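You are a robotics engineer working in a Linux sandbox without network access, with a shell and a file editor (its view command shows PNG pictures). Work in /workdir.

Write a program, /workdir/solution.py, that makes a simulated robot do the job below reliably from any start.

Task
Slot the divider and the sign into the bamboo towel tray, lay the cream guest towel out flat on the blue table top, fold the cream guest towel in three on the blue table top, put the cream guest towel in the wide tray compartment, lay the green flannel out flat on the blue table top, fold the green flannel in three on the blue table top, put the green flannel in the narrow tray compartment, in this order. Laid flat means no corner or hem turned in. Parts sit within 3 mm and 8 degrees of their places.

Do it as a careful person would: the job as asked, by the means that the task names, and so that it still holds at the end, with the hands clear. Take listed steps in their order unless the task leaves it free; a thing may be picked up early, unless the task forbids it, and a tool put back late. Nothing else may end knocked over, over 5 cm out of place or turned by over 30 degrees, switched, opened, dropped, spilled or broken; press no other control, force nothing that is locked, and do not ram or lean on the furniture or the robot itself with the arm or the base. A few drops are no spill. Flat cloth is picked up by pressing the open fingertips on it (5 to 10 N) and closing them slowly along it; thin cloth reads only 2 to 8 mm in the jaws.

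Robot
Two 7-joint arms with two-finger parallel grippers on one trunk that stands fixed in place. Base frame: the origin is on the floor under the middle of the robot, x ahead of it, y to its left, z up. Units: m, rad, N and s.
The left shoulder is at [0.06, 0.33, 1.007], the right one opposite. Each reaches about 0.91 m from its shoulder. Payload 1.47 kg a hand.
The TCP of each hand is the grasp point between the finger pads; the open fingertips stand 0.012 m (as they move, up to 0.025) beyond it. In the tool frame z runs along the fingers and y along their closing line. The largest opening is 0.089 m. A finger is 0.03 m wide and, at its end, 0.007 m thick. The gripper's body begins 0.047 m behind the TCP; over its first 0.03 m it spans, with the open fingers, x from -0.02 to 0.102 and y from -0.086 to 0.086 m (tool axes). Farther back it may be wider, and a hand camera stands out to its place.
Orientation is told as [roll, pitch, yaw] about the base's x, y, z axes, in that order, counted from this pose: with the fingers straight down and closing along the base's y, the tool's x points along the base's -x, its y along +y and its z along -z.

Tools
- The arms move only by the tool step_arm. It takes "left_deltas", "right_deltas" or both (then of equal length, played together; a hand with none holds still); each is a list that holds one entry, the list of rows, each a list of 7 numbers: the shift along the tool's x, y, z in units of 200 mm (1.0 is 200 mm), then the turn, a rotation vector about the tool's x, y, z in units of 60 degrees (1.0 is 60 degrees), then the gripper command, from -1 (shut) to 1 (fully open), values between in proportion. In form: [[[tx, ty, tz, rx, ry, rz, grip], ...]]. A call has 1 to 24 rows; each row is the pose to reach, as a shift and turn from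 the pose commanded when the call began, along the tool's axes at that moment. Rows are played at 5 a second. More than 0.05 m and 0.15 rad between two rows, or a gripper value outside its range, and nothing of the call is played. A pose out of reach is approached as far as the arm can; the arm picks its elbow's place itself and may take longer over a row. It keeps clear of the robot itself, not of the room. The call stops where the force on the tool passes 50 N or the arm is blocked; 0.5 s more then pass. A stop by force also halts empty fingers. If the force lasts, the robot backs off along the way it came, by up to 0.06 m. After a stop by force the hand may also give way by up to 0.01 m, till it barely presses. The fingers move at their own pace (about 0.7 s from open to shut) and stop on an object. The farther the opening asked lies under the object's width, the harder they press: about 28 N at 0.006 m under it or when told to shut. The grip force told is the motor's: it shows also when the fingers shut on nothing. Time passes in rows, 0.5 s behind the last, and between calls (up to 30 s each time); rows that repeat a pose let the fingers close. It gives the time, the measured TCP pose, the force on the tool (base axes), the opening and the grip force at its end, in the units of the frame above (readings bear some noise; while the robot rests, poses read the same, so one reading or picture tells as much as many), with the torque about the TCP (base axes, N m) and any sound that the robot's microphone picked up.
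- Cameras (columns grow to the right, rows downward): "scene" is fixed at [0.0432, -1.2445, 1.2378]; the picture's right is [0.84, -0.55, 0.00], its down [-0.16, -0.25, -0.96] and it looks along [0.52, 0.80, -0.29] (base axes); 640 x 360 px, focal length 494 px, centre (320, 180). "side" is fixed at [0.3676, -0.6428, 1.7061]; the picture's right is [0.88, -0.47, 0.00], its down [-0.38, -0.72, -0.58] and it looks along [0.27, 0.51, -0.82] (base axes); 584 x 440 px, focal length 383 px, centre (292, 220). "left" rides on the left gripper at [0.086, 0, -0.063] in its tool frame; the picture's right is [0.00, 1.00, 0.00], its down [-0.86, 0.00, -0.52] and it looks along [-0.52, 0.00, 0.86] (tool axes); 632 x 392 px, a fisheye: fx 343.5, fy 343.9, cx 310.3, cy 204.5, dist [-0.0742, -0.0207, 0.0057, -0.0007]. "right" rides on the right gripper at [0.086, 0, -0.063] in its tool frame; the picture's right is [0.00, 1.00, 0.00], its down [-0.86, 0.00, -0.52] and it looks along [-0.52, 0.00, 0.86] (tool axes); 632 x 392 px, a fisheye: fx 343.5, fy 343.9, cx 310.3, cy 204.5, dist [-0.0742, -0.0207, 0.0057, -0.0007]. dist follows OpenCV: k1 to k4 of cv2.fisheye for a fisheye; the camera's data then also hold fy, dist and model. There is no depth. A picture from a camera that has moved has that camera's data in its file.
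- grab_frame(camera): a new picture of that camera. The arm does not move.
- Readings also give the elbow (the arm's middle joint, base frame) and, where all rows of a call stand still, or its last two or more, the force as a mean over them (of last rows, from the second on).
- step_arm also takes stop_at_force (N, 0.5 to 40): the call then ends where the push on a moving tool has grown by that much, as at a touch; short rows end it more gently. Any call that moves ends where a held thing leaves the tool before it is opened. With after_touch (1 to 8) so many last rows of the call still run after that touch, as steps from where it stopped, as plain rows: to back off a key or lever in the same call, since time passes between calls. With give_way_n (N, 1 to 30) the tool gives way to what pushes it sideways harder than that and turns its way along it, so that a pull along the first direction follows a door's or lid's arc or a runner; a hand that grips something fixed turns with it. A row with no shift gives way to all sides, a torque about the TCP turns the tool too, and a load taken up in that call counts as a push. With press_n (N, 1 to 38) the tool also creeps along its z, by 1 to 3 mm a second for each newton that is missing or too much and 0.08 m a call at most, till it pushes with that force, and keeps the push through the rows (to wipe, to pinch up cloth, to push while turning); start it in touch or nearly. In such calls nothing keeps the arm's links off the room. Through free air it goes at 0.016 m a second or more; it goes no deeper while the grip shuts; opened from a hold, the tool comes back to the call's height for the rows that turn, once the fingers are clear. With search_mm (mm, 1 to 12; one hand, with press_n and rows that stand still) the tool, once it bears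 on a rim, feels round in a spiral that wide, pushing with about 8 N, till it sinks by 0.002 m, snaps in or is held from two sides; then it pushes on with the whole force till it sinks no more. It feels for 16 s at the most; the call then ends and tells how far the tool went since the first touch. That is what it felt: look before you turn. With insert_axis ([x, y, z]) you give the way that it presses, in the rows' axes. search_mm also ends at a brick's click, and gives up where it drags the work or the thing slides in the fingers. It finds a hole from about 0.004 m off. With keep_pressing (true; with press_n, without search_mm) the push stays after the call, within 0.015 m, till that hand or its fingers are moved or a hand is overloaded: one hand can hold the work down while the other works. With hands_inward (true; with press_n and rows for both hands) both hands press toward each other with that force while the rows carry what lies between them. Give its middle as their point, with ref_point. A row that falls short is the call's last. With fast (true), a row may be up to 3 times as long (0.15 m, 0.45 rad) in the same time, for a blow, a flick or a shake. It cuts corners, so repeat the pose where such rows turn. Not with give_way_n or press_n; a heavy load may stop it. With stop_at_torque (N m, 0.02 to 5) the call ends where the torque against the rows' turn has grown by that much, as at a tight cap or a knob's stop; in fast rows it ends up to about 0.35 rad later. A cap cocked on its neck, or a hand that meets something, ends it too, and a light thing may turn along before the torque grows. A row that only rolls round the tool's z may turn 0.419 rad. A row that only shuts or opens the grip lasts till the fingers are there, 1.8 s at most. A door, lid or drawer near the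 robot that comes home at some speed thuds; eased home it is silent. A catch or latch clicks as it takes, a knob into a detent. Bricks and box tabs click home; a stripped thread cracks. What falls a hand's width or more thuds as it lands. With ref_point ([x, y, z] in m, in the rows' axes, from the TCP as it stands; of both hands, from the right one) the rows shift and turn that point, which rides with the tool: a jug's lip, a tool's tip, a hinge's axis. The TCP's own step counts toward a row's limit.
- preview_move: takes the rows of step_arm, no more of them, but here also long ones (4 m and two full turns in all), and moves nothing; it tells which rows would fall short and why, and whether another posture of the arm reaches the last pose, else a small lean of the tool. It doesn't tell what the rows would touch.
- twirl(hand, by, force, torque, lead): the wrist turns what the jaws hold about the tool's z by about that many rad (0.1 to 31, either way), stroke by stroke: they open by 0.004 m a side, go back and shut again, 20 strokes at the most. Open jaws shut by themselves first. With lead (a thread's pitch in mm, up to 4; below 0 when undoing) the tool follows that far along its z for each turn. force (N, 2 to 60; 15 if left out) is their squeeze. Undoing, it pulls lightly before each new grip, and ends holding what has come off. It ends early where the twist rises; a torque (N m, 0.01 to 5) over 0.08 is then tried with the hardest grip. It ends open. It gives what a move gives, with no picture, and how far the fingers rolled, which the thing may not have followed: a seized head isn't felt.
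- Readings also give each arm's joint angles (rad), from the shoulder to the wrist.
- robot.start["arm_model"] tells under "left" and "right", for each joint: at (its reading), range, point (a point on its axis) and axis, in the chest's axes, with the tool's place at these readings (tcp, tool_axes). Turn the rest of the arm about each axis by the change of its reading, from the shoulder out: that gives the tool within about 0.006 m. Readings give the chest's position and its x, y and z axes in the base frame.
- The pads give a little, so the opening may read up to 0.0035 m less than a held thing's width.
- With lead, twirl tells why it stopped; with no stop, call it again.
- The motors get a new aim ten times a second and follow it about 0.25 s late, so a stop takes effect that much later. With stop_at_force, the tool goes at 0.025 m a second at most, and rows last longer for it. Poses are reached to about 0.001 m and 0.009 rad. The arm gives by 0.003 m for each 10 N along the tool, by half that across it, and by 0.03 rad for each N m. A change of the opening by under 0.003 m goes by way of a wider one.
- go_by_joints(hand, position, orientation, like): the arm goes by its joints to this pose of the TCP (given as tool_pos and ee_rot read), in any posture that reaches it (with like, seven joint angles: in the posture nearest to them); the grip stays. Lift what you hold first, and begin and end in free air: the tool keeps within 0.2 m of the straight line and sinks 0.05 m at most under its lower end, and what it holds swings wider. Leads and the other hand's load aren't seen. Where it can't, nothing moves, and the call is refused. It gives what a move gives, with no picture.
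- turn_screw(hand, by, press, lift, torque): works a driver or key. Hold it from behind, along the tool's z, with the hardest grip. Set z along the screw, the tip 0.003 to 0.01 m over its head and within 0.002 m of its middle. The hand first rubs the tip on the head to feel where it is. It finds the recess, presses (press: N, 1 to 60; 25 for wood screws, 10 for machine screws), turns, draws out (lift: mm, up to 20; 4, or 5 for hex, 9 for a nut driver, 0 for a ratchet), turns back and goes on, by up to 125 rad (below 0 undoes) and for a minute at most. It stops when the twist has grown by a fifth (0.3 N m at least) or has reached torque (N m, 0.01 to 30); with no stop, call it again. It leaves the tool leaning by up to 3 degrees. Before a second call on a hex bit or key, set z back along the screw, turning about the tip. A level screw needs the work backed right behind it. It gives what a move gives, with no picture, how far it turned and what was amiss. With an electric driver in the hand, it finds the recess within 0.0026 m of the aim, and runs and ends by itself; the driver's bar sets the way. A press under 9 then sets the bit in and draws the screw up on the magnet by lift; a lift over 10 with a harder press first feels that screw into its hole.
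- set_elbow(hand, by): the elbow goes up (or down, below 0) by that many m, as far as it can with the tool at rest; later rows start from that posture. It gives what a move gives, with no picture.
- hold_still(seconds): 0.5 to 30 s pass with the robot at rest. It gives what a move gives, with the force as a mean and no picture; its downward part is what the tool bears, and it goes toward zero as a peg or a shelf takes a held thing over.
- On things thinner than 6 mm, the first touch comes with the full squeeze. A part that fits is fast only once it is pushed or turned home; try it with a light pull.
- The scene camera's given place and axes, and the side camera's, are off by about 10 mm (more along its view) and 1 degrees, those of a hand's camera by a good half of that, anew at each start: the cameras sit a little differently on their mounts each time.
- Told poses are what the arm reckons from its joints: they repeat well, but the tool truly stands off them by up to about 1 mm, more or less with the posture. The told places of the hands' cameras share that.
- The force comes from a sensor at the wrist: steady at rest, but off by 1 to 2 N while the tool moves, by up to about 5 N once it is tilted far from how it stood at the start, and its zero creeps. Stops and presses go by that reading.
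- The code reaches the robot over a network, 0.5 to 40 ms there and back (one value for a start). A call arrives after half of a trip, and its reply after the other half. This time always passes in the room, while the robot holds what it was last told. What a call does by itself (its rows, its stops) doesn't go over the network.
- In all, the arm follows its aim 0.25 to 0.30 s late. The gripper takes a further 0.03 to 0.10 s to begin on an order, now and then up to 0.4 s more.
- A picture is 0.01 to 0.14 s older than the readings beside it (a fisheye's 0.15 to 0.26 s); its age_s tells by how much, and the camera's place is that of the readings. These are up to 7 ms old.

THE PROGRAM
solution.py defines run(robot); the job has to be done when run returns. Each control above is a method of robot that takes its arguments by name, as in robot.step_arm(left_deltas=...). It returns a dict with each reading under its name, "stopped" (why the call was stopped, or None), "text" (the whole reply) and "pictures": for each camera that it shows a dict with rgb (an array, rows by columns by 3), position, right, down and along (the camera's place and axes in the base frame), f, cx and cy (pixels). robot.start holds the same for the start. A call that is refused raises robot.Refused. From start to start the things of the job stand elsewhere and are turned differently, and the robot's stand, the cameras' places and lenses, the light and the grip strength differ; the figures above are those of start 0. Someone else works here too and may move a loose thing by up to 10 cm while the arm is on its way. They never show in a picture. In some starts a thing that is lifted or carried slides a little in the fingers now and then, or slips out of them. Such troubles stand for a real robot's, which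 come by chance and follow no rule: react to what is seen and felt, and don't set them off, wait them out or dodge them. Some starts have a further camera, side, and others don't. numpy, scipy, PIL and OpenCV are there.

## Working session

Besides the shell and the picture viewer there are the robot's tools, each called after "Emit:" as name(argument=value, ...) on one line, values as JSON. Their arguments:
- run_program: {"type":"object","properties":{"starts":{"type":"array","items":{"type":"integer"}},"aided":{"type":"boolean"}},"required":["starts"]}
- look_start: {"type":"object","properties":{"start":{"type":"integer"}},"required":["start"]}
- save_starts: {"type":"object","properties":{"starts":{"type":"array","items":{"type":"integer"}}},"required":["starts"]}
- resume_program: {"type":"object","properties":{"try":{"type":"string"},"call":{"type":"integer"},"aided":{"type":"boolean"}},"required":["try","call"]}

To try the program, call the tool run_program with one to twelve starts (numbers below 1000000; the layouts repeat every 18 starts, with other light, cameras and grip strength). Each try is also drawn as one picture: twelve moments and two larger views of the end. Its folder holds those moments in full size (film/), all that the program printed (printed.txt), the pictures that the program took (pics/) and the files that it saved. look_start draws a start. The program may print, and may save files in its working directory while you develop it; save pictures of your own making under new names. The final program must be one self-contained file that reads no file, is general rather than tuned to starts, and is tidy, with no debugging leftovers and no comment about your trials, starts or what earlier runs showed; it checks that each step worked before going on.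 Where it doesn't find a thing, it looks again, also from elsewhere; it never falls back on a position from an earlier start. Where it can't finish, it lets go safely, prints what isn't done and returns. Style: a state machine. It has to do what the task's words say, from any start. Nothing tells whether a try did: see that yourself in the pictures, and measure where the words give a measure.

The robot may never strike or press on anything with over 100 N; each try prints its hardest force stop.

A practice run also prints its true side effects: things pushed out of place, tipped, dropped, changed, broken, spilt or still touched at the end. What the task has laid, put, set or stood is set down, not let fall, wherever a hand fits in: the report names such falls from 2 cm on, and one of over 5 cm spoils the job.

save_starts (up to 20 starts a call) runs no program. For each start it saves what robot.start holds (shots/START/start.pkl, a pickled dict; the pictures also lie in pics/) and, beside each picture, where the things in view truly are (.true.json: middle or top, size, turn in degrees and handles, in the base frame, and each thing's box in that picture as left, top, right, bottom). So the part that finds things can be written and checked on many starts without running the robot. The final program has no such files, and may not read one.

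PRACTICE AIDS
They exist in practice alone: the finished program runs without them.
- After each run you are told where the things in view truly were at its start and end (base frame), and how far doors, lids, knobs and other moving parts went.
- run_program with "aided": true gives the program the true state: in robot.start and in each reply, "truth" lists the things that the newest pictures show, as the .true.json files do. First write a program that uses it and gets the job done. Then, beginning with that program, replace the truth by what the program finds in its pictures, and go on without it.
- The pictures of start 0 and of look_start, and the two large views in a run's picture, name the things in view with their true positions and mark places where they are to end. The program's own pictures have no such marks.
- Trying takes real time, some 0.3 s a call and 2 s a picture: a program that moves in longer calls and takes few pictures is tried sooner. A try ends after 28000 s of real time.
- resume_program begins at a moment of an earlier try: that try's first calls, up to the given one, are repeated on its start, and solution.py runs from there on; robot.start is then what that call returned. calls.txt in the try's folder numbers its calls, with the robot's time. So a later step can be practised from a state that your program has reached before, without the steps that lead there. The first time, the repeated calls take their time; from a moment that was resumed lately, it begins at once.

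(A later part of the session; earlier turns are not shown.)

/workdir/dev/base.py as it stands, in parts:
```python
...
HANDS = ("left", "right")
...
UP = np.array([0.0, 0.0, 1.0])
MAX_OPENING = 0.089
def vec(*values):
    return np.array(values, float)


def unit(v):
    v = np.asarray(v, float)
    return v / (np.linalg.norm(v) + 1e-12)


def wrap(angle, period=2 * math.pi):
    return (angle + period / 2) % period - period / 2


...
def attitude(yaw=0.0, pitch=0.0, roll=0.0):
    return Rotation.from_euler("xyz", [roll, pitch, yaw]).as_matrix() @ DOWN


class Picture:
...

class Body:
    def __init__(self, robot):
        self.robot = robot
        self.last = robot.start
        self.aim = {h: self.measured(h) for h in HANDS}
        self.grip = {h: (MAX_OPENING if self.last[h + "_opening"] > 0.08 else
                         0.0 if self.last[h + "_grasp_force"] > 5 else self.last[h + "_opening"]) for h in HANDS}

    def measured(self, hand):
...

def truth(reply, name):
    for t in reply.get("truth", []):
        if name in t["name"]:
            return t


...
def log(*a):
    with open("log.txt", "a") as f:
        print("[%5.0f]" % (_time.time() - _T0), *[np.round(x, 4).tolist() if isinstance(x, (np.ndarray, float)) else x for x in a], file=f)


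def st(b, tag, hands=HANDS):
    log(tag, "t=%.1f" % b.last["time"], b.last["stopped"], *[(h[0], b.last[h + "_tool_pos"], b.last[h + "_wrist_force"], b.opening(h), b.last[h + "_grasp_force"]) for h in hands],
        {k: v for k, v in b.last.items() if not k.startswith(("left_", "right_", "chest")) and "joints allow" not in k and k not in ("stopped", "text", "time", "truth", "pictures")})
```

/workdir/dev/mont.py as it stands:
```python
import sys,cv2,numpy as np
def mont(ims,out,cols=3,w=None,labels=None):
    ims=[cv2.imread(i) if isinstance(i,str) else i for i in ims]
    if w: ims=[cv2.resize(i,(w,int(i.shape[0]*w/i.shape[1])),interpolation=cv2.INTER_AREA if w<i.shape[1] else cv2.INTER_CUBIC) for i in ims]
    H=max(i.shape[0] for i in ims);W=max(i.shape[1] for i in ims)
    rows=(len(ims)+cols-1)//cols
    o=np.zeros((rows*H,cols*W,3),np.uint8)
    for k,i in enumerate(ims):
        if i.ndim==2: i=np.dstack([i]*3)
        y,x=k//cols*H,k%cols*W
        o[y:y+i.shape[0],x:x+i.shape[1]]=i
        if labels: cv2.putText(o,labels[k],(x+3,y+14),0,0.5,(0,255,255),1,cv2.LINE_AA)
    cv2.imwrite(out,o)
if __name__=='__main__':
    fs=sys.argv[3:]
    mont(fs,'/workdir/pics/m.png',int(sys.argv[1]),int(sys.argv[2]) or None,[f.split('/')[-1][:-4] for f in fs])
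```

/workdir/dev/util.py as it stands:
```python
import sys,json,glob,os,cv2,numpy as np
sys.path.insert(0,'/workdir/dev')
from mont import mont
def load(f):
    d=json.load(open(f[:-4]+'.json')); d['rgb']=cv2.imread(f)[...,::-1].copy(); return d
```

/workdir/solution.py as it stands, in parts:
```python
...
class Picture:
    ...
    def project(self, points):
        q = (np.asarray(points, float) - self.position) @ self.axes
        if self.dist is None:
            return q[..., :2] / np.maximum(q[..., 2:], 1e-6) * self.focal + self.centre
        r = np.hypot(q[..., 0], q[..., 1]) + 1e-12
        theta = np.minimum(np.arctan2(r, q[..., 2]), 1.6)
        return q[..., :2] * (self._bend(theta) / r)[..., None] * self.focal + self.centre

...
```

View /workdir/pics/m.png

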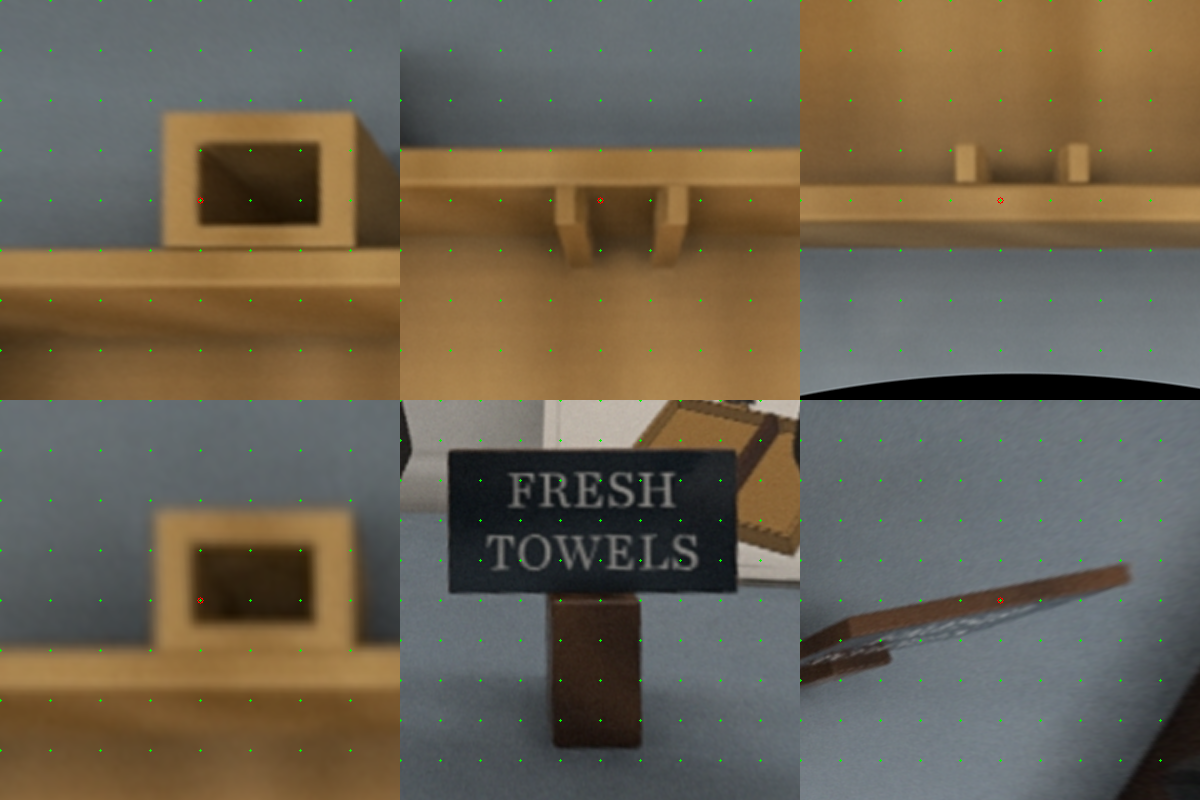

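```bash
cd /workdir; python3 - <<'EOF'
src=open('dev/base.py').read()
head=src[:src.index('class Body:')]
dbg=src[src.index('def truth('):]
open('dev/p0_head.py','w').write(head)
open('dev/dbg.py','w').write(dbg.replace('b.last["stopped"], *[','(b.last["stopped"] or "")[:70], *[').replace('not k.startswith(("left_", "right_", "chest"))','not k.startswith(("left_", "right_", "chest", "stopped"))'))
EOF
cat > dev/p1_body.py <<'EOF'
class Pose:
    """A hand's place: TCP position, yaw of the wrist, lean of the fingers (x, y) and the opening."""

    def __init__(self, p, yaw, lean=(0, 0), opening=MAX_OPENING):
        self.p, self.yaw, self.lean, self.opening = np.array(p, float), float(yaw), np.array(lean, float), opening

    @property
    def axes(self):
        return Rotation.from_rotvec([self.lean[1], -self.lean[0], 0]).as_matrix() @ attitude(self.yaw)

    def but(self, p=None, yaw=None, lean=None, opening=None, z=None, shift=(0, 0, 0)):
        pose = Pose(self.p if p is None else p, self.yaw if yaw is None else yaw,
                    self.lean if lean is None else lean, self.opening if opening is None else opening)
        pose.p += shift
        if z is not None:
            pose.p[2] = z
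        return pose

    def toward(self, other, s):
        return Pose(self.p + s * (other.p - self.p), self.yaw + s * (other.yaw - self.yaw),
                    self.lean + s * (other.lean - self.lean), other.opening)

    @staticmethod
    def of(p, axes, near_yaw, opening):
        lean = unit(axes[:2, 2]) * math.acos(np.clip(-axes[2, 2], -1, 1))
        upright = Rotation.from_rotvec([-lean[1], lean[0], 0]).as_matrix() @ axes
        yaw = math.atan2(-upright[1, 0], -upright[0, 0])
        return Pose(p, near_yaw + wrap(yaw - near_yaw), lean, opening)


SIDE = {"left": 1, "right": -1}
OTHER = {"left": "right", "right": "left"}
SHOULDER = {"left": vec(0.06, 0.33, 1.007), "right": vec(0.06, -0.33, 1.007)}
WRIST_BACK, WRIST_ASIDE, ARM_LENGTH = 0.247, 0.076, 0.638


def heading(v):
    return math.atan2(v[1], v[0])


def along(angle):
    return vec(math.cos(angle), math.sin(angle))


def overreach(hand, pose):
    """By how much the pose lies beyond the arm's reach (below 0: within it)."""
    z = pose.axes[:, 2]
    d = pose.p - WRIST_BACK * z - SHOULDER[hand]
    axial = d @ z
    return math.hypot(axial, np.linalg.norm(d - axial * z) - WRIST_ASIDE) - ARM_LENGTH


def leaning(hand, pose, limit=1.2):
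    """The pose, with the fingers leant away from the shoulder as far as it takes to reach it."""
    away = unit((pose.p - SHOULDER[hand])[:2])
    for angle in np.arange(0, limit, 0.02):
        leant = pose.but(lean=pose.lean + angle * away)
        if overreach(hand, leant) <= 0:
            break
    return leant


def mid_yaw(hand, p):
    """The yaw in the middle of the wrist's range at this place: the camera is on the far side."""
    return heading(np.asarray(p)[:2] - SHOULDER[hand][:2]) + SIDE[hand] * (math.pi - 0.25)


def nearest(yaw, target, period=math.pi):
    return target + wrap(yaw - target, period)


class Body:
    def __init__(self, robot):
        self.robot = robot
        self.last = robot.start
        self.aim = {}
        for hand in HANDS:
            opening = 0.0 if self.last[hand + "_grasp_force"] > 5 else min(MAX_OPENING, self.opening(hand))
            self.aim[hand] = self.measured(hand, opening)

    def measured(self, hand, opening):
        roll, pitch, yaw = self.last[hand + "_ee_rot"]
        near = mid_yaw(hand, self.pos(hand)) + SIDE[hand] * self.last[hand + "_joint angles"][6]
        return Pose.of(self.pos(hand), attitude(yaw, pitch, roll), near, opening)

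    def pos(self, hand):
        return np.array(self.last[hand + "_tool_pos"], float)

    def opening(self, hand):
        return self.last[hand + "_opening"]

    def force(self, hand):
        return np.array(self.last[hand + "_wrist_force"], float)

    def play(self, paths, **options):
        count = len(next(iter(paths.values())))
        for first in range(0, count, 24):
            args = {}
            for hand, path in paths.items():
                origin, axes = self.aim[hand].p, self.aim[hand].axes
                rows = []
                for pose in path[first:first + 24]:
                    shift = axes.T @ (pose.p - origin) / 0.2
                    spin = Rotation.from_matrix(axes.T @ pose.axes).as_rotvec() / (math.pi / 3)
                    rows.append([float(v) for v in (*shift, *spin, np.clip(2 * pose.opening / MAX_OPENING - 1, -1, 1))])
                args[hand + "_deltas"] = [rows]
            self.last = self.robot.step_arm(**args, **options)
            short = any("out of reach" in key for key in self.last)
            if short: st(self, "SHORT")  #DBG
            for hand, path in paths.items():
                pose = path[first:first + 24][-1]
                led = self.last["stopped"] or short or "press_n" in options or "give_way_n" in options
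                self.aim[hand] = self.measured(hand, pose.opening) if led else pose
            if self.last["stopped"]:
                break
        return self.last["stopped"]

    def move(self, goals, step=0.045, spin=0.14, hold=0, **options):
        goals = {h: [g] if isinstance(g, Pose) else g for h, g in goals.items()}
        paths = {h: [] for h in goals}
        now = dict(self.aim)
        for i in range(len(next(iter(goals.values())))):
            n = 1
            for h in goals:
                a, b = now[h], goals[h][i]
                n = max(n, math.ceil(np.linalg.norm(b.p - a.p) / step),
                        math.ceil((abs(b.yaw - a.yaw) + np.linalg.norm(b.lean - a.lean)) / spin))
            for h in goals:
                paths[h] += [now[h].toward(goals[h][i], k / n) for k in range(1, n + 1)]
                now[h] = goals[h][i]
        for h in goals:
            paths[h] += [paths[h][-1]] * hold
        if step > 0.05 or spin > 0.15:
            options["fast"] = True
        return self.play(paths, **options)

    def go(self, hand, *poses, **options):
        return self.move({hand: list(poses)}, **options)

    def hurry(self, goals, **options):
        return self.move(goals, step=0.08, spin=0.33, **options)

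    def look(self, camera):
        reply = self.robot.grab_frame(camera=camera)
        self.seen = reply  #DBG
        return Picture(reply["pictures"][camera])


EOF
cat > dev/e3.py <<'EOF'

def assemble(b, s):
    tab = np.array(truth(s, "table")["top"])
    tray = tab + vec(-0.105, -0.375, 0)
    d = truth(s, "divider"); c = np.array(d["centre"]); a = math.radians(d["yaw"]) + math.pi / 2
    h = "right"
    g = leaning(h, Pose((c[0], c[1], 0.783), nearest(a, mid_yaw(h, c)), opening=0.05))
    park = Pose((tab[0] - 0.25, 0.5, 1.05), 2.0)
    b.hurry({h: leaning(h, g.but(z=0.9)), "left": park})
    b.go(h, g); b.go(h, g.but(opening=0)); st(b, "div grasp", [h])
    loc = g.axes.T @ vec(*along(g.yaw), 0)
    inplane = g.lean @ along(g.yaw)
    t = Pose((tray[0], tray[1] - 0.0262, 0.789), -math.pi, inplane * along(-math.pi), 0)
    b.go(h, leaning(h, g.but(z=0.85, opening=0)), t.but(z=0.85), t.but(z=0.83)); b.look(h); log(truth(b.seen, "divider"))
    d = truth(b.seen, "divider")
    t = t.but(shift=(tray[0] - d["centre"][0], 0, 0))
    b.go(h, t.but(z=0.828))
    b.go(h, t.but(z=0.785), step=0.005, stop_at_force=5); st(b, "div down", [h])
    if b.pos(h)[2] > 0.795:
        b.play({h: [b.aim[h]] * 3}, press_n=10, search_mm=4); st(b, "search", [h])
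    b.go(h, b.aim[h].but(opening=0.04)); b.go(h, t.but(z=0.9, opening=0.04)); b.look(h); log(truth(b.seen, "divider"), truth(b.seen, "wide"))
    d = truth(s, "sign"); c = np.array(d["centre"]); a = math.radians(d["yaw"]) + math.pi / 2
    def grasp(h, c, a):
        return Pose((c[0], c[1], 0.806), a + SIDE[h] * math.pi, 0.45 * along(a))
    def back(g, d): return g.but(shift=-d * g.axes[:, 2])
    if overreach(h, grasp(h, c, a)) > 0:
        h = "left"; g = grasp(h, c, a)
        b.hurry({h: back(g, 0.08)}); b.look(h); b.go(h, g); b.go(h, g.but(opening=0)); st(b, "sign grasp", [h])
        c = vec(tab[0] - 0.15, max(tab[1] - 0.05, -0.15)); a = 0
        t = grasp(h, c, a).but(opening=0)
        b.go(h, g.but(z=0.82, opening=0), t.but(z=0.82), t.but(z=0.812))
        b.go(h, t.but(z=0.8), step=0.002, stop_at_force=3); st(b, "sign down", [h])
        b.go(h, b.aim[h].but(opening=MAX_OPENING)); b.go(h, back(b.aim[h], 0.08)); b.hurry({h: park})
    h = "right"; g = grasp(h, c, a)
    b.hurry({h: back(g, 0.08)}); b.look(h); log(truth(b.seen, "sign")); b.go(h, g); b.go(h, g.but(opening=0)); st(b, "sign grasp", [h])
    t = grasp(h, tray + vec(0.1805, 0.052, 0), 0).but(opening=0)
    b.go(h, g.but(z=0.875, opening=0), t.but(z=0.875), t.but(z=0.852)); b.look(h); log(truth(b.seen, "sign"))
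    b.go(h, t.but(z=0.8), step=0.005, stop_at_force=5); st(b, "sign down", [h])
    if b.pos(h)[2] > 0.82:
        b.play({h: [b.aim[h]] * 3}, press_n=8, search_mm=4, insert_axis=(b.aim[h].axes.T @ -UP).tolist()); st(b, "search", [h])
    b.go(h, b.aim[h].but(opening=MAX_OPENING)); b.go(h, back(b.aim[h], 0.1)); b.look(h); log(truth(b.seen, "sign"), truth(b.seen, "wide"), tray)


def pinch(b, h, xy, yaw, width=0.04, force=7):
    g = leaning(h, Pose((*xy, 0.80), nearest(yaw, mid_yaw(h, xy)), opening=width))
    b.hurry({h: [g.but(z=0.9), g]})
    b.go(h, g.but(z=0.745), stop_at_force=3, step=0.005); st(b, "touch", [h])
    g = b.aim[h]
    b.play({h: [g] * 3 + [g.but(opening=w) for w in np.linspace(width, 0, 5)[1:]]}, press_n=force); st(b, "pinch", [h])
    b.look(h)

def run(robot):
    b = Body(robot)
    s = robot.start
    assemble(b, s)
    st(b, "ASSEMBLED")
    tab = np.array(truth(s, "table")["top"])
    c = truth(s, "cream")
    k = np.array(c["own_corners"][2]); m = np.array(c["centre"])
    d = unit((m - k)[:2])
    w = 0.06 if tab[0] > 0.7 else 0.089
    pinch(b, "left", k[:2] + (0.03 if tab[0] > 0.7 else 0.02) * d, heading(d) - (math.pi / 2 if tab[0] > 0.7 else 0), w)
    h = "left"
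    spot = vec(tab[0] - 0.1, tab[1] + 0.2)
    b.hurry({"right": Pose((spot[0], spot[1] - 0.42, 1.05), -4.4, (0, 1.2))})
    b.go(h, leaning(h, b.aim[h].but(z=1.1))); st(b, "up", [h])
    top = leaning(h, Pose((*spot, 1.3), b.aim[h].yaw, opening=0))
    b.go(h, top); st(b, "top", [h]); b.look("right"); b.look("left"); log(truth(b.seen, "cream"))
    for dy in (1.0, -1.0, 0):
        b.go(h, top.but(yaw=top.yaw + dy)); st(b, "turn", [h]); b.look("right")
    b.hurry({"right": Pose((tab[0] - 0.2, tab[1] - 0.5, 1.1), -3.14)})
    b.go(h, leaning(h, Pose((*spot, 1.26), top.yaw, opening=0)), leaning(h, Pose((spot[0], spot[1] - 0.36, 0.79), top.yaw, opening=0))); st(b, "laid", [h])
    b.go(h, b.aim[h].but(opening=0.05))
    b.hurry({h: Pose((spot[0] - 0.1, spot[1] - 0.15, 1.1), math.pi, (0.55, 0))}); b.look(h); log(truth(b.seen, "cream"))
EOF
cat dev/p0_head.py dev/p1_body.py dev/dbg.py dev/e3.py > solution.py
```

```text
(no output)
```

Emit:
run_program(starts=[0,7,9,11], aided=true)

```text
start 0: the program ran to its end; ended at 93 s after 41 calls; force stops 0; side effects: none; picture: runs/004_start0/film.png
truly, at the start (base frame, m): dark divider middle [0.717, -0.055, 0.762], turned 65.0 degrees; towel sign middle [0.7, 0.081, 0.78], turned -89.0 degrees; cream guest towel middle [0.789, 0.413, 0.764], its own corners [[0.762, 0.489, 0.743], [0.729, 0.391, 0.743], [0.803, 0.268, 0.743], [0.764, 0.491, 0.793]], 22% lying open; blue table top top [0.77, -0.05, 0.74], turned -90.0 degrees; wide tray compartment top [0.665, -0.358, 0.746], turned -90.0 degrees; green flannel middle [0.569, 0.388, 0.763], its own corners [[0.605, 0.372, 0.743], [0.556, 0.286, 0.749], [0.491, 0.319, 0.748], [0.657, 0.437, 0.755]], 30% lying open; narrow tray compartment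 top [0.665, -0.519, 0.746], turned -90.0 degrees
truly, at the end (base frame, m): dark divider middle [0.665, -0.453, 0.768], turned 90.0 degrees; towel sign middle [0.846, -0.372, 0.786], turned -91.0 degrees; cream guest towel middle [0.695, -0.039, 0.758], its own corners [[0.666, 0.138, 0.747], [0.759, -0.013, 0.743], [0.663, -0.21, 0.743], [0.69, -0.122, 0.743]], 33% lying open; blue table top top [0.77, -0.05, 0.74], turned -90.0 degrees; wide tray compartment top [0.665, -0.359, 0.746], turned -90.0 degrees; green flannel middle [0.569, 0.388, 0.763], its own corners [[0.605, 0.372, 0.743], [0.556, 0.286, 0.749], [0.491, 0.319, 0.748], [0.657, 0.437, 0.755]], 30% lying open; narrow tray compartment top [0.664, -0.52, 0.746], turned -90.0 degrees; bamboo towel tray middle [0.679, -0.426, 0.76], turned -90.0 degrees

start 7: the program ran to its end; ended at 67 s after 41 calls; force stops 0; side effects: none; picture: runs/004_start7/film.png
truly, at the start (base frame, m): dark divider middle [0.531, -0.156, 0.762], turned 56.0 degrees; towel sign middle [0.55, 0.047, 0.78], turned -78.0 degrees; cream guest towel middle [0.591, 0.301, 0.764], its own corners [[0.583, 0.375, 0.743], [0.522, 0.29, 0.743], [0.571, 0.156, 0.743], [0.57, 0.379, 0.794]], 23% lying open; blue table top top [0.57, -0.15, 0.74], turned -90.0 degrees; wide tray compartment top [0.465, -0.458, 0.746], turned -90.0 degrees; green flannel middle [0.364, 0.265, 0.761], its own corners [[0.408, 0.265, 0.744], [0.39, 0.174, 0.743], [0.323, 0.17, 0.747], [0.426, 0.34, 0.751]], 29% lying open; narrow tray compartment top [0.465, -0.619, 0.746], turned -90.0 degrees
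truly, at the end (base frame, m): dark divider middle [0.462, -0.554, 0.768], turned 89.0 degrees; towel sign middle [0.643, -0.475, 0.786], turned -91.0 degrees; cream guest towel middle [0.488, -0.126, 0.757], its own corners [[0.511, 0.028, 0.743], [0.434, -0.068, 0.743], [0.464, -0.354, 0.743], [0.407, -0.14, 0.753]], 31% lying open; blue table top top [0.57, -0.15, 0.74], turned -90.0 degrees; wide tray compartment top [0.463, -0.461, 0.746], turned -91.0 degrees; green flannel middle [0.364, 0.265, 0.761], its own corners [[0.408, 0.265, 0.744], [0.39, 0.174, 0.743], [0.323, 0.17, 0.747], [0.426, 0.34, 0.751]], 29% lying open; narrow tray compartment top [0.461, -0.622, 0.746], turned -91.0 degrees; bamboo towel tray middle [0.476, -0.528, 0.76], turned -91.0 degrees

start 9: the program ran to its end; ended at 70 s after 42 calls; force stops 0; side effects: none; picture: runs/004_start9/film.png
truly, at the start (base frame, m): dark divider middle [0.6, -0.108, 0.762], turned -104.0 degrees; towel sign middle [0.647, 0.072, 0.78], turned -100.0 degrees; cream guest towel middle [0.77, 0.352, 0.763], its own corners [[0.769, 0.432, 0.743], [0.7, 0.353, 0.743], [0.719, 0.216, 0.743], [0.77, 0.436, 0.786]], 23% lying open; blue table top top [0.72, -0.1, 0.74], turned -90.0 degrees; wide tray compartment top [0.615, -0.408, 0.746], turned -90.0 degrees; green flannel middle [0.53, 0.282, 0.763], its own corners [[0.569, 0.263, 0.747], [0.509, 0.189, 0.745], [0.453, 0.213, 0.746], [0.622, 0.321, 0.754]], 29% lying open; narrow tray compartment top [0.615, -0.569, 0.746], turned -90.0 degrees; bamboo towel tray middle [0.629, -0.475, 0.76], turned -90.0 degrees
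truly, at the end (base frame, m): dark divider middle [0.606, -0.523, 0.768], turned -94.0 degrees; towel sign middle [0.722, -0.007, 0.748], turned -100.0 degrees; cream guest towel middle [0.653, -0.118, 0.756], its own corners [[0.665, 0.089, 0.745], [0.696, -0.045, 0.743], [0.626, -0.328, 0.747], [0.578, -0.151, 0.743]], 37% lying open; blue table top top [0.72, -0.1, 0.74], turned -90.0 degrees; wide tray compartment top [0.612, -0.429, 0.746], turned -94.0 degrees; green flannel middle [0.53, 0.282, 0.763], its own corners [[0.569, 0.263, 0.747], [0.509, 0.189, 0.745], [0.453, 0.213, 0.746], [0.622, 0.321, 0.754]], 29% lying open; narrow tray compartment top [0.601, -0.59, 0.746], turned -94.0 degrees; bamboo towel tray middle [0.621, -0.498, 0.76], turned -94.0 degrees

start 11: the program ran to its end; ended at 75 s after 41 calls; force stops 0; side effects: none; picture: runs/004_start11/film.png
truly, at the start (base frame, m): dark divider middle [0.552, -0.02, 0.762], turned 20.0 degrees; towel sign middle [0.574, 0.202, 0.78], turned -59.0 degrees; cream guest towel middle [0.615, 0.402, 0.763], its own corners [[0.618, 0.483, 0.743], [0.547, 0.405, 0.743], [0.56, 0.265, 0.743], [0.617, 0.485, 0.78]], 23% lying open; blue table top top [0.62, 0.0, 0.74], turned -90.0 degrees; wide tray compartment top [0.515, -0.308, 0.746], turned -90.0 degrees; green flannel middle [0.407, 0.434, 0.763], its own corners [[0.451, 0.443, 0.746], [0.446, 0.347, 0.746], [0.384, 0.33, 0.746], [0.453, 0.518, 0.752]], 30% lying open; narrow tray compartment top [0.515, -0.469, 0.746], turned -90.0 degrees; bamboo towel tray middle [0.529, -0.375, 0.76], turned -90.0 degrees
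truly, at the end (base frame, m): dark divider middle [0.514, -0.4, 0.768], turned -89.0 degrees; towel sign middle [0.694, -0.318, 0.786], turned -90.0 degrees; cream guest towel middle [0.552, 0.018, 0.755], its own corners [[0.517, 0.238, 0.745], [0.555, 0.063, 0.743], [0.507, -0.173, 0.746], [0.475, 0.007, 0.755]], 37% lying open; blue table top top [0.62, 0.0, 0.74], turned -90.0 degrees; wide tray compartment top [0.513, -0.306, 0.746], turned -90.0 degrees; green flannel middle [0.407, 0.434, 0.763], its own corners [[0.451, 0.443, 0.746], [0.446, 0.347, 0.746], [0.384, 0.33, 0.746], [0.453, 0.518, 0.752]], 30% lying open; narrow tray compartment top [0.514, -0.467, 0.746], turned -90.0 degrees; bamboo towel tray middle [0.527, -0.374, 0.76], turned -90.0 degrees
```

```bash
cd /workdir; for R in $(ls -d runs/* | tail -4); do echo $R; ls -l --time-style=full-iso $R/log.txt | cut -c30-; grep -v cream $R/log.txt | sed "s/'size': [^]]*],//g; s/'name': //g; s/'foot_top_z'.*]}//" | cut -c1-260; done
```

```text
runs/004_start0
 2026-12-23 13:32:34.419765127 +0000 runs/004_start0/log.txt
[   10] div grasp t=7.6  ('r', [0.7168, -0.0543, 0.7843], [-0.3, 0.0, 1.4], 0.014, 27.9) {}
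[   18] {'dark divider', 'centre': [0.665, -0.451, 0.807],  'yaw': 90.0, 'tilt': 0, 
[   25] div down t=15.5 stopped in row 9 (right hand): the force on the tool changed by as muc ('r', [0.6654, -0.4514, 0.7904], [0.2, 0.4, -0.5], 0.014, 27.9) {}
[   29] {'dark divider', 'centre': [0.665, -0.452, 0.768],  'yaw': 90.0, 'tilt': 0,  {'wide tray compartment', 'top': [0.665, -0.358, 0.746],  'yaw': -90.0}
[   33] {'towel sign', 'centre': [0.7, 0.081, 0.78],  'yaw': -89.0, 'tilt': 0, 
[   37] sign grasp t=24.0  ('r', [0.6994, 0.0819, 0.8065], [0.9, 1.2, -0.3], 0.0801, 27.5) {}
[   44] {'towel sign', 'centre': [0.846, -0.373, 0.822],  'yaw': -90.0, 'tilt': 0, 
[   46] sign down t=29.5 stopped in row 4 (right hand): the force on the tool changed by as muc ('r', [0.8453, -0.3718, 0.8494], [0.6, 1.3, -0.9], 0.0801, 27.6) {}
[   80] search t=49.4  ('r', [0.8458, -0.3719, 0.8147], [1.2, 4.4, 6.3], 0.0801, 27.6) {'the right tool went since the first touch': [0.0005, -0.0005, -0.0008]}
[   86] {'towel sign', 'centre': [0.846, -0.372, 0.786],  'yaw': -91.0, 'tilt': 0,  {'wide tray compartment', 'top': [0.665, -0.359, 0.746],  'yaw': -90.0} [0.665, -0.425, 0.74]
[   86] ASSEMBLED t=53.1  ('l', [0.5196, 0.5001, 1.0502], [-0.1, -0.1, -0.1], 0.0889, 0.0) ('r', [0.8009, -0.3733, 0.8962], [1.1, 1.7, -1.7], 0.0889, 0.0) {}
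[   96] touch t=59.3 stopped in row 9 (left hand): the force on the tool changed by as much ('l', [0.801, 0.2977, 0.7718], [-0.4, 0.1, 2.5], 0.0601, 0.2) {}
[  118] pinch t=67.1  ('l', [0.802, 0.2987, 0.7727], [-1.9, 1.1, 6.9], 0.0073, 14.5) {}
[  135] up t=72.5  ('l', [0.8029, 0.298, 1.0936], [-0.5, -0.3, -0.5], 0.0068, 12.7) {}
[  140] top t=74.6  ('l', [0.672, 0.1486, 1.2943], [-1.2, -0.2, -0.8], 0.0065, 12.6) {}
[  148] turn t=76.8  ('l', [0.6727, 0.1496, 1.2941], [-0.7, -0.5, -0.7], 0.0065, 11.8) {}
[  160] turn t=80.4  ('l', [0.6726, 0.1491, 1.2943], [-1.0, -0.4, -0.8], 0.006, 11.0) {}
[  169] turn t=83.4  ('l', [0.672, 0.1486, 1.295], [-0.6, 0.1, -1.3], 0.006, 10.7) {}
[  184] SHORT t=89.3  ('l', [0.6695, -0.1053, 0.9226], [-0.3, -0.3, -0.9], 0.0047, 28.1) ('r', [0.573, -0.5541, 1.0947], [-0.1, 0.3, 0.0], 0.0889, 0.0) {'left hand out of reach, approached as far as the arm can': 'row 11 (row 11: joint 1 at its end (1 is at th
[  184] laid t=89.3  ('l', [0.6695, -0.1053, 0.9226], [-0.3, -0.3, -0.9], 0.0047, 28.1) {'left hand out of reach, approached as far as the arm can': 'row 11 (row 11: joint 1 at its end (1 is at the shoulder); short by 0.004 m and 0.0 rad)'}
runs/004_start11
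 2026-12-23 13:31:47.379767240 +0000 runs/004_start11/log.txt
[    9] div grasp t=6.0  ('r', [0.5519, -0.0198, 0.7842], [-0.5, -0.6, 1.6], 0.0139, 28.3) {}
[   17] {'dark divider', 'centre': [0.515, -0.402, 0.808],  'yaw': -90.0, 'tilt': 0, 
[   23] div down t=13.4 stopped in row 9 (right hand): the force on the tool changed by as muc ('r', [0.5161, -0.4008, 0.7903], [-0.6, -0.1, 0.0], 0.0139, 27.5) {}
[   27] {'dark divider', 'centre': [0.516, -0.401, 0.768],  'yaw': -90.0, 'tilt': 0,  {'wide tray compartment', 'top': [0.515, -0.308, 0.746],  'yaw': -90.0}
[   31] {'towel sign', 'centre': [0.574, 0.202, 0.78],  'yaw': -59.0, 'tilt': 0, 
[   35] sign grasp t=22.0  ('r', [0.5739, 0.2017, 0.8076], [-0.1, -0.2, -0.1], 0.08, 27.7) {}
[   41] {'towel sign', 'centre': [0.695, -0.323, 0.824],  'yaw': -90.0, 'tilt': 0, 
[   43] sign down t=26.9 stopped in row 3 (right hand): the force on the tool changed by as muc ('r', [0.6947, -0.3233, 0.8472], [-0.4, -0.3, 0.7], 0.08, 27.8) {}
[   54] search t=34.7 stopped in row 3 (right hand): it sank and bears again, or is held fro ('r', [0.694, -0.3183, 0.8133], [-0.1, 0.1, 0.7], 0.08, 28.2) {'the right tool went since the first touch': [-0.0012, 0.0052, -0.034]}
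[   59] {'towel sign', 'centre': [0.694, -0.318, 0.786],  'yaw': -90.0, 'tilt': 0,  {'wide tray compartment', 'top': [0.513, -0.306, 0.746],  'yaw': -90.0} [0.515, -0.375, 0.74]
[   59] ASSEMBLED t=36.8  ('l', [0.3697, 0.5, 1.0499], [0.4, 0.3, 0.1], 0.0887, 0.0) ('r', [0.6492, -0.3184, 0.9011], [-0.5, 0.2, -0.7], 0.0887, 0.1) {}
[   65] touch t=42.4 stopped in row 12 (left hand): the force on the tool changed by as muc ('l', [0.5664, 0.2821, 0.7522], [0.0, 0.1, 0.9], 0.0887, 0.0) {}
[   81] pinch t=50.7  ('l', [0.5668, 0.2818, 0.7646], [-1.6, 0.8, 5.9], 0.0064, 12.9) {}
[   95] up t=55.4  ('l', [0.5671, 0.283, 1.0983], [0.8, 0.3, -0.5], 0.0064, 12.7) {}
[   99] top t=56.9  ('l', [0.5218, 0.2014, 1.2984], [1.0, -0.2, -1.3], 0.0064, 12.7) {}
[  109] turn t=59.7  ('l', [0.5213, 0.2019, 1.2982], [0.7, -0.1, -1.3], 0.0049, 27.4) {}
[  120] turn t=63.2  ('l', [0.5213, 0.2019, 1.2983], [0.6, -0.2, -0.5], 0.0043, 28.0) {}
[  127] turn t=65.7  ('l', [0.5216, 0.2019, 1.2982], [0.5, 0.3, -0.8], 0.0043, 27.8) {}
[  144] laid t=71.8  ('l', [0.5206, -0.1605, 0.7899], [0.5, 0.3, 0.0], 0.0043, 28.0) {}
runs/004_start7
 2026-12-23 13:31:29.311768051 +0000 runs/004_start7/log.txt
[    6] div grasp t=5.3  ('r', [0.531, -0.1563, 0.7828], [-0.5, -0.1, 0.3], 0.0139, 28.1) {}
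[   13] {'dark divider', 'centre': [0.466, -0.552, 0.807],  'yaw': 90.0, 'tilt': 0, 
[   17] div down t=11.5 stopped in row 9 (right hand): the force on the tool changed by as muc ('r', [0.4645, -0.5512, 0.7915], [-0.5, 0.1, -0.1], 0.0139, 27.9) {}
[   20] {'dark divider', 'centre': [0.465, -0.551, 0.768],  'yaw': 90.0, 'tilt': 0,  {'wide tray compartment', 'top': [0.465, -0.458, 0.746],  'yaw': -90.0}
[   25] {'towel sign', 'centre': [0.55, 0.047, 0.78],  'yaw': -78.0, 'tilt': 0, 
[   28] sign grasp t=19.9  ('r', [0.5487, 0.047, 0.8084], [-0.3, 0.2, -0.4], 0.0799, 27.6) {}
[   35] {'towel sign', 'centre': [0.647, -0.474, 0.824],  'yaw': -90.0, 'tilt': 0, 
[   36] sign down t=24.7 stopped in row 3 (right hand): the force on the tool changed by as muc ('r', [0.6451, -0.4722, 0.8477], [-0.5, 0.4, -0.3], 0.0799, 28.3) {}
[   47] search t=31.3 stopped in row 3 (right hand): it sank and bears again, or is held fro ('r', [0.6423, -0.4753, 0.8144], [-0.5, 0.2, 0.1], 0.0799, 28.3) {'the right tool went since the first touch': [-0.0033, -0.0025, -0.0329]}
[   50] {'towel sign', 'centre': [0.643, -0.475, 0.786],  'yaw': -91.0, 'tilt': 0,  {'wide tray compartment', 'top': [0.463, -0.461, 0.746],  'yaw': -91.0} [0.465, -0.525, 0.74]
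[   50] ASSEMBLED t=33.4  ('l', [0.3202, 0.5003, 1.0504], [-0.3, 0.2, -0.3], 0.0888, 0.1) ('r', [0.5974, -0.4753, 0.9035], [-0.4, 0.1, -1.2], 0.0888, 0.0) {}
[   57] touch t=38.8 stopped in row 12 (left hand): the force on the tool changed by as muc ('l', [0.5745, 0.1756, 0.7526], [0.0, 0.2, 0.5], 0.0888, 0.0) {}
[   63] pinch t=42.5  ('l', [0.5743, 0.1751, 0.7649], [-3.3, -0.1, 7.6], 0.0063, 23.3) {}
[   76] up t=47.1  ('l', [0.5737, 0.1759, 1.0968], [-0.4, 0.1, 0.2], 0.0063, 22.9) {}
[   81] top t=49.0  ('l', [0.4682, 0.0508, 1.2964], [0.2, -0.1, -0.8], 0.0059, 21.9) {}
[   89] turn t=51.2  ('l', [0.4693, 0.0507, 1.2963], [0.2, 0.3, -0.7], 0.0056, 21.1) {}
[   99] turn t=54.8  ('l', [0.4691, 0.0512, 1.2959], [0.1, 0.2, -0.7], 0.0056, 21.1) {}
[  105] turn t=57.0  ('l', [0.4688, 0.0506, 1.2962], [0.1, 0.3, -0.3], 0.0056, 20.3) {}
[  122] laid t=63.5  ('l', [0.4721, -0.3096, 0.7882], [0.2, 0.2, 0.1], 0.0056, 20.8) {}
runs/004_start9
 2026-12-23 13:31:40.871767532 +0000 runs/004_start9/log.txt
[    6] div grasp t=5.2  ('r', [0.6001, -0.1078, 0.7825], [-0.3, 0.1, 0.2], 0.014, 28.1) {}
[   13] {'dark divider', 'centre': [0.614, -0.501, 0.809],  'yaw': -90.0, 'tilt': 0, 
[   18] div down t=11.8 stopped in row 9 (right hand): the force on the tool changed by as muc ('r', [0.6165, -0.5014, 0.7888], [-1.7, 0.7, 1.0], 0.014, 28.3) {}
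[   22] {'dark divider', 'centre': [0.616, -0.501, 0.768],  'yaw': -90.0, 'tilt': 0,  {'wide tray compartment', 'top': [0.615, -0.408, 0.746],  'yaw': -90.0}
[   26] {'towel sign', 'centre': [0.647, 0.072, 0.78],  'yaw': -100.0, 'tilt': 0, 
[   30] sign grasp t=18.9  ('r', [0.6458, 0.0725, 0.8059], [0.0, -0.1, 0.0], 0.08, 27.7) {}
[   34] {'towel sign', 'centre': [0.722, -0.007, 0.748],  'yaw': -100.0, 'tilt': 97, 
[   48] sign down t=33.7 stopped in row 4 (right hand): the force on the tool changed by as muc ('r', [0.7906, -0.396, 0.8047], [-0.2, 0.1, 0.2], 0.0, 22.1) {}
[   52] {'towel sign', 'centre': [0.722, -0.007, 0.748],  'yaw': -100.0, 'tilt': 97,  {'wide tray compartment', 'top': [0.612, -0.429, 0.746],  'yaw': -94.0} [0.615, -0.475, 0.74]
[   52] ASSEMBLED t=36.4  ('l', [0.4701, 0.5, 1.0501], [-0.5, 0.0, 0.2], 0.0887, 0.1) ('r', [0.7464, -0.3971, 0.895], [0.1, 0.2, 0.3], 0.0887, 0.1) {}
[   62] touch t=41.7 stopped in row 9 (left hand): the force on the tool changed by as much ('l', [0.731, 0.2432, 0.7721], [-0.5, -0.3, 2.0], 0.06, 0.1) {}
[   72] pinch t=45.5  ('l', [0.732, 0.2436, 0.772], [-0.7, 0.1, 7.0], 0.004, 27.8) {}
[   85] up t=49.9  ('l', [0.7327, 0.2443, 1.093], [-0.4, -0.8, -1.4], 0.004, 28.0) {}
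[   91] top t=52.7  ('l', [0.6211, 0.102, 1.2956], [-0.8, -1.0, -0.9], 0.004, 28.0) {}
[   99] turn t=54.9  ('l', [0.6216, 0.1015, 1.2953], [-1.0, -1.1, -0.6], 0.004, 28.3) {}
[  109] turn t=58.9  ('l', [0.6214, 0.102, 1.2951], [-0.7, -1.0, -0.4], 0.004, 27.7) {}
[  115] turn t=61.2  ('l', [0.6217, 0.1016, 1.2945], [-0.9, -1.2, -0.2], 0.004, 27.8) {}
[  131] laid t=67.1  ('l', [0.6177, -0.2598, 0.7858], [-0.8, -0.7, 0.0], 0.004, 27.9) {}
```

```bash
cd /workdir; F=""; for s in 0 7 9 11; do F="$F $(ls runs/004_start$s/pics/*.png | tail -7 | sed -n '1p;2p;4p;5p;7p')"; done; python3 dev/mont.py 5 380 $F
```

```text
(no output)
```

View /workdir/pics/m.png

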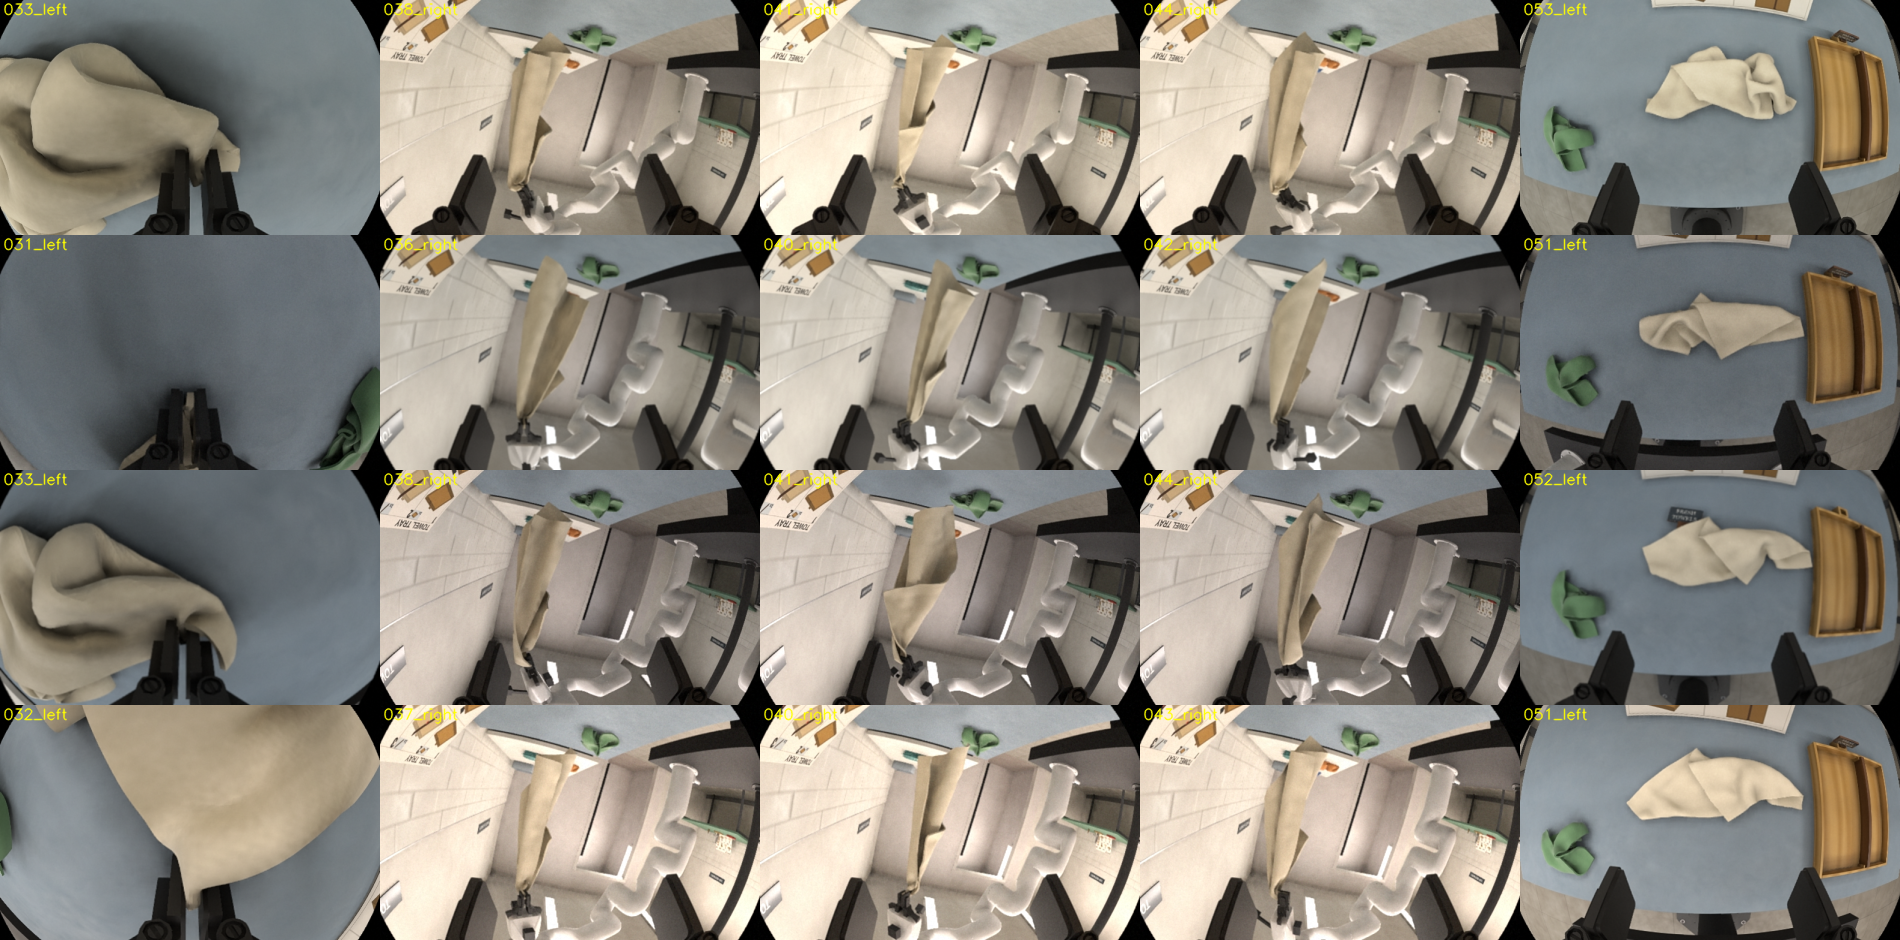

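```bash
cd /workdir
cat > /tmp/a.py <<'EOF'
import sys; sys.path.insert(0,'/workdir/dev')
from util import *
from p0_head import *
np.set_printoptions(precision=2,suppress=True,linewidth=200)
def feat(c):
    l=np.log(c.astype(float)+4)
    return np.stack([l[...,0]-l[...,2],l[...,1]-(l[...,0]+l[...,2])/2,l.mean(-1)],-1)
for s in range(18):
  for cam in ('left','right'):
    f=f'shots/{s}/pics/000_{cam}.png'; p=Picture(load(f))
    T={}
    for g in glob.glob(f'shots/{s}/pics/*.true.json'):
        for t in json.load(open(g))['things']: T[t['name']]=t
    tab=np.array(T['blue table top']['top'])
    def samp(c,hx,hy):
        P=np.array(c)+np.random.uniform(-1,1,(2000,3))*[hx,hy,0]; uv=p.project(P).round().astype(int)
        ok=(uv[:,0]>20)&(uv[:,0]<612)&(uv[:,1]>=0)&(uv[:,1]<270)
        if ok.sum()<300: return np.full(3,np.nan)
        return np.median(feat(p.rgb[uv[ok,1],uv[ok,0]]),0)
    t=samp(tab,0.33,0.7)
    if (s+(cam=='left'))%2: print(s,cam[0],t,*[(samp(T[n].get('centre',T[n].get('top')),h,h)-t) for n,h in (('cream guest towel',.03),('green flannel',.03),('wide tray compartment',.06),('dark divider',.003))],samp(tab+[-0.42,0,0],0.03,0.4)-t)
EOF
python3 /tmp/a.py
```

```text
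0 l [-0.11  0.03  4.96] [nan nan nan] [ 0.17  0.26 -0.14] [nan nan nan] [ 0.48 -0.06 -1.15] [nan nan nan]
1 r [-0.11  0.05  5.  ] [0.33 0.02 0.43] [ 0.16  0.26 -0.1 ] [ 0.88  0.12 -0.05] [ 0.48 -0.03 -0.51] [ 0.24 -0.   -0.01]
2 l [-0.08  0.01  4.81] [nan nan nan] [ 0.18  0.26 -0.33] [nan nan nan] [ 0.72 -0.03 -0.77] [ 0.27 -0.    0.01]
3 r [-0.09  0.03  4.95] [0.33 0.02 0.42] [ 0.16  0.23 -0.04] [ 0.87  0.11 -0.06] [ 0.58 -0.06 -1.07] [nan nan nan]
4 l [-0.27  0.05  4.86] [nan nan nan] [ 0.17  0.25 -0.34] [ 0.9   0.11 -0.07] [ 0.66 -0.06 -1.1 ] [ 0.25 -0.01  0.01]
5 r [-0.14  0.04  4.78] [0.32 0.02 0.42] [ 0.16  0.25 -0.39] [ 0.89  0.12 -0.01] [ 0.43 -0.04 -0.46] [ 0.24 -0.01 -0.  ]
6 l [-0.16  0.02  4.78] [0.36 0.02 0.23] [ 0.18  0.27 -0.21] [nan nan nan] [ 0.61 -0.06 -1.13] [nan nan nan]
7 r [-0.09  0.02  4.85] [0.34 0.02 0.21] [ 0.16  0.25 -0.27] [0.88 0.12 0.04] [ 0.66 -0.03 -0.63] [nan nan nan]
8 l [-0.14  0.03  4.88] [nan nan nan] [ 0.17  0.25 -0.46] [nan nan nan] [nan nan nan] [ 0.26  0.   -0.03]
9 r [-0.08  0.01  4.89] [nan nan nan] [ 0.17  0.24 -0.22] [0.9  0.12 0.07] [ 0.3  -0.05 -0.91] [ 0.25 -0.   -0.06]
10 l [-0.05  0.01  5.09] [nan nan nan] [ 0.16  0.24 -0.29] [ 0.88  0.12 -0.01] [nan nan nan] [ 0.23  0.   -0.08]
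11 r [-0.02  0.02  5.08] [0.23 0.05 0.39] [ 0.15  0.24 -0.32] [ 0.87  0.12 -0.09] [ 0.63 -0.07 -1.02] [ 0.23 -0.    0.07]
12 l [-0.24  0.02  4.97] [nan nan nan] [ 0.17  0.24 -0.24] [ 0.88  0.11 -0.03] [ 0.77 -0.02 -0.56] [ 0.26 -0.   -0.04]
13 r [-0.06  0.03  5.12] [0.22 0.04 0.38] [ 0.16  0.24 -0.33] [ 0.86  0.12 -0.02] [ 0.6  -0.04 -1.06] [ 0.21 -0.    0.  ]
14 l [-0.08  0.01  4.95] [nan nan nan] [ 0.18  0.26 -0.25] [ 0.91  0.13 -0.05] [nan nan nan] [ 0.25 -0.   -0.09]
15 r [-0.11  0.02  4.78] [nan nan nan] [nan nan nan] [0.85 0.1  0.08] [ 0.64 -0.05 -1.06] [nan nan nan]
16 l [-0.11  0.01  4.73] [nan nan nan] [ 0.17  0.26 -0.39] [nan nan nan] [ 0.81 -0.02 -0.59] [ 0.27  0.   -0.09]
17 r [-0.22  0.02  4.96] [0.32 0.01 0.34] [ 0.14  0.24 -0.06] [ 0.87  0.11 -0.01] [ 0.52 -0.07 -1.29] [nan nan nan]
```

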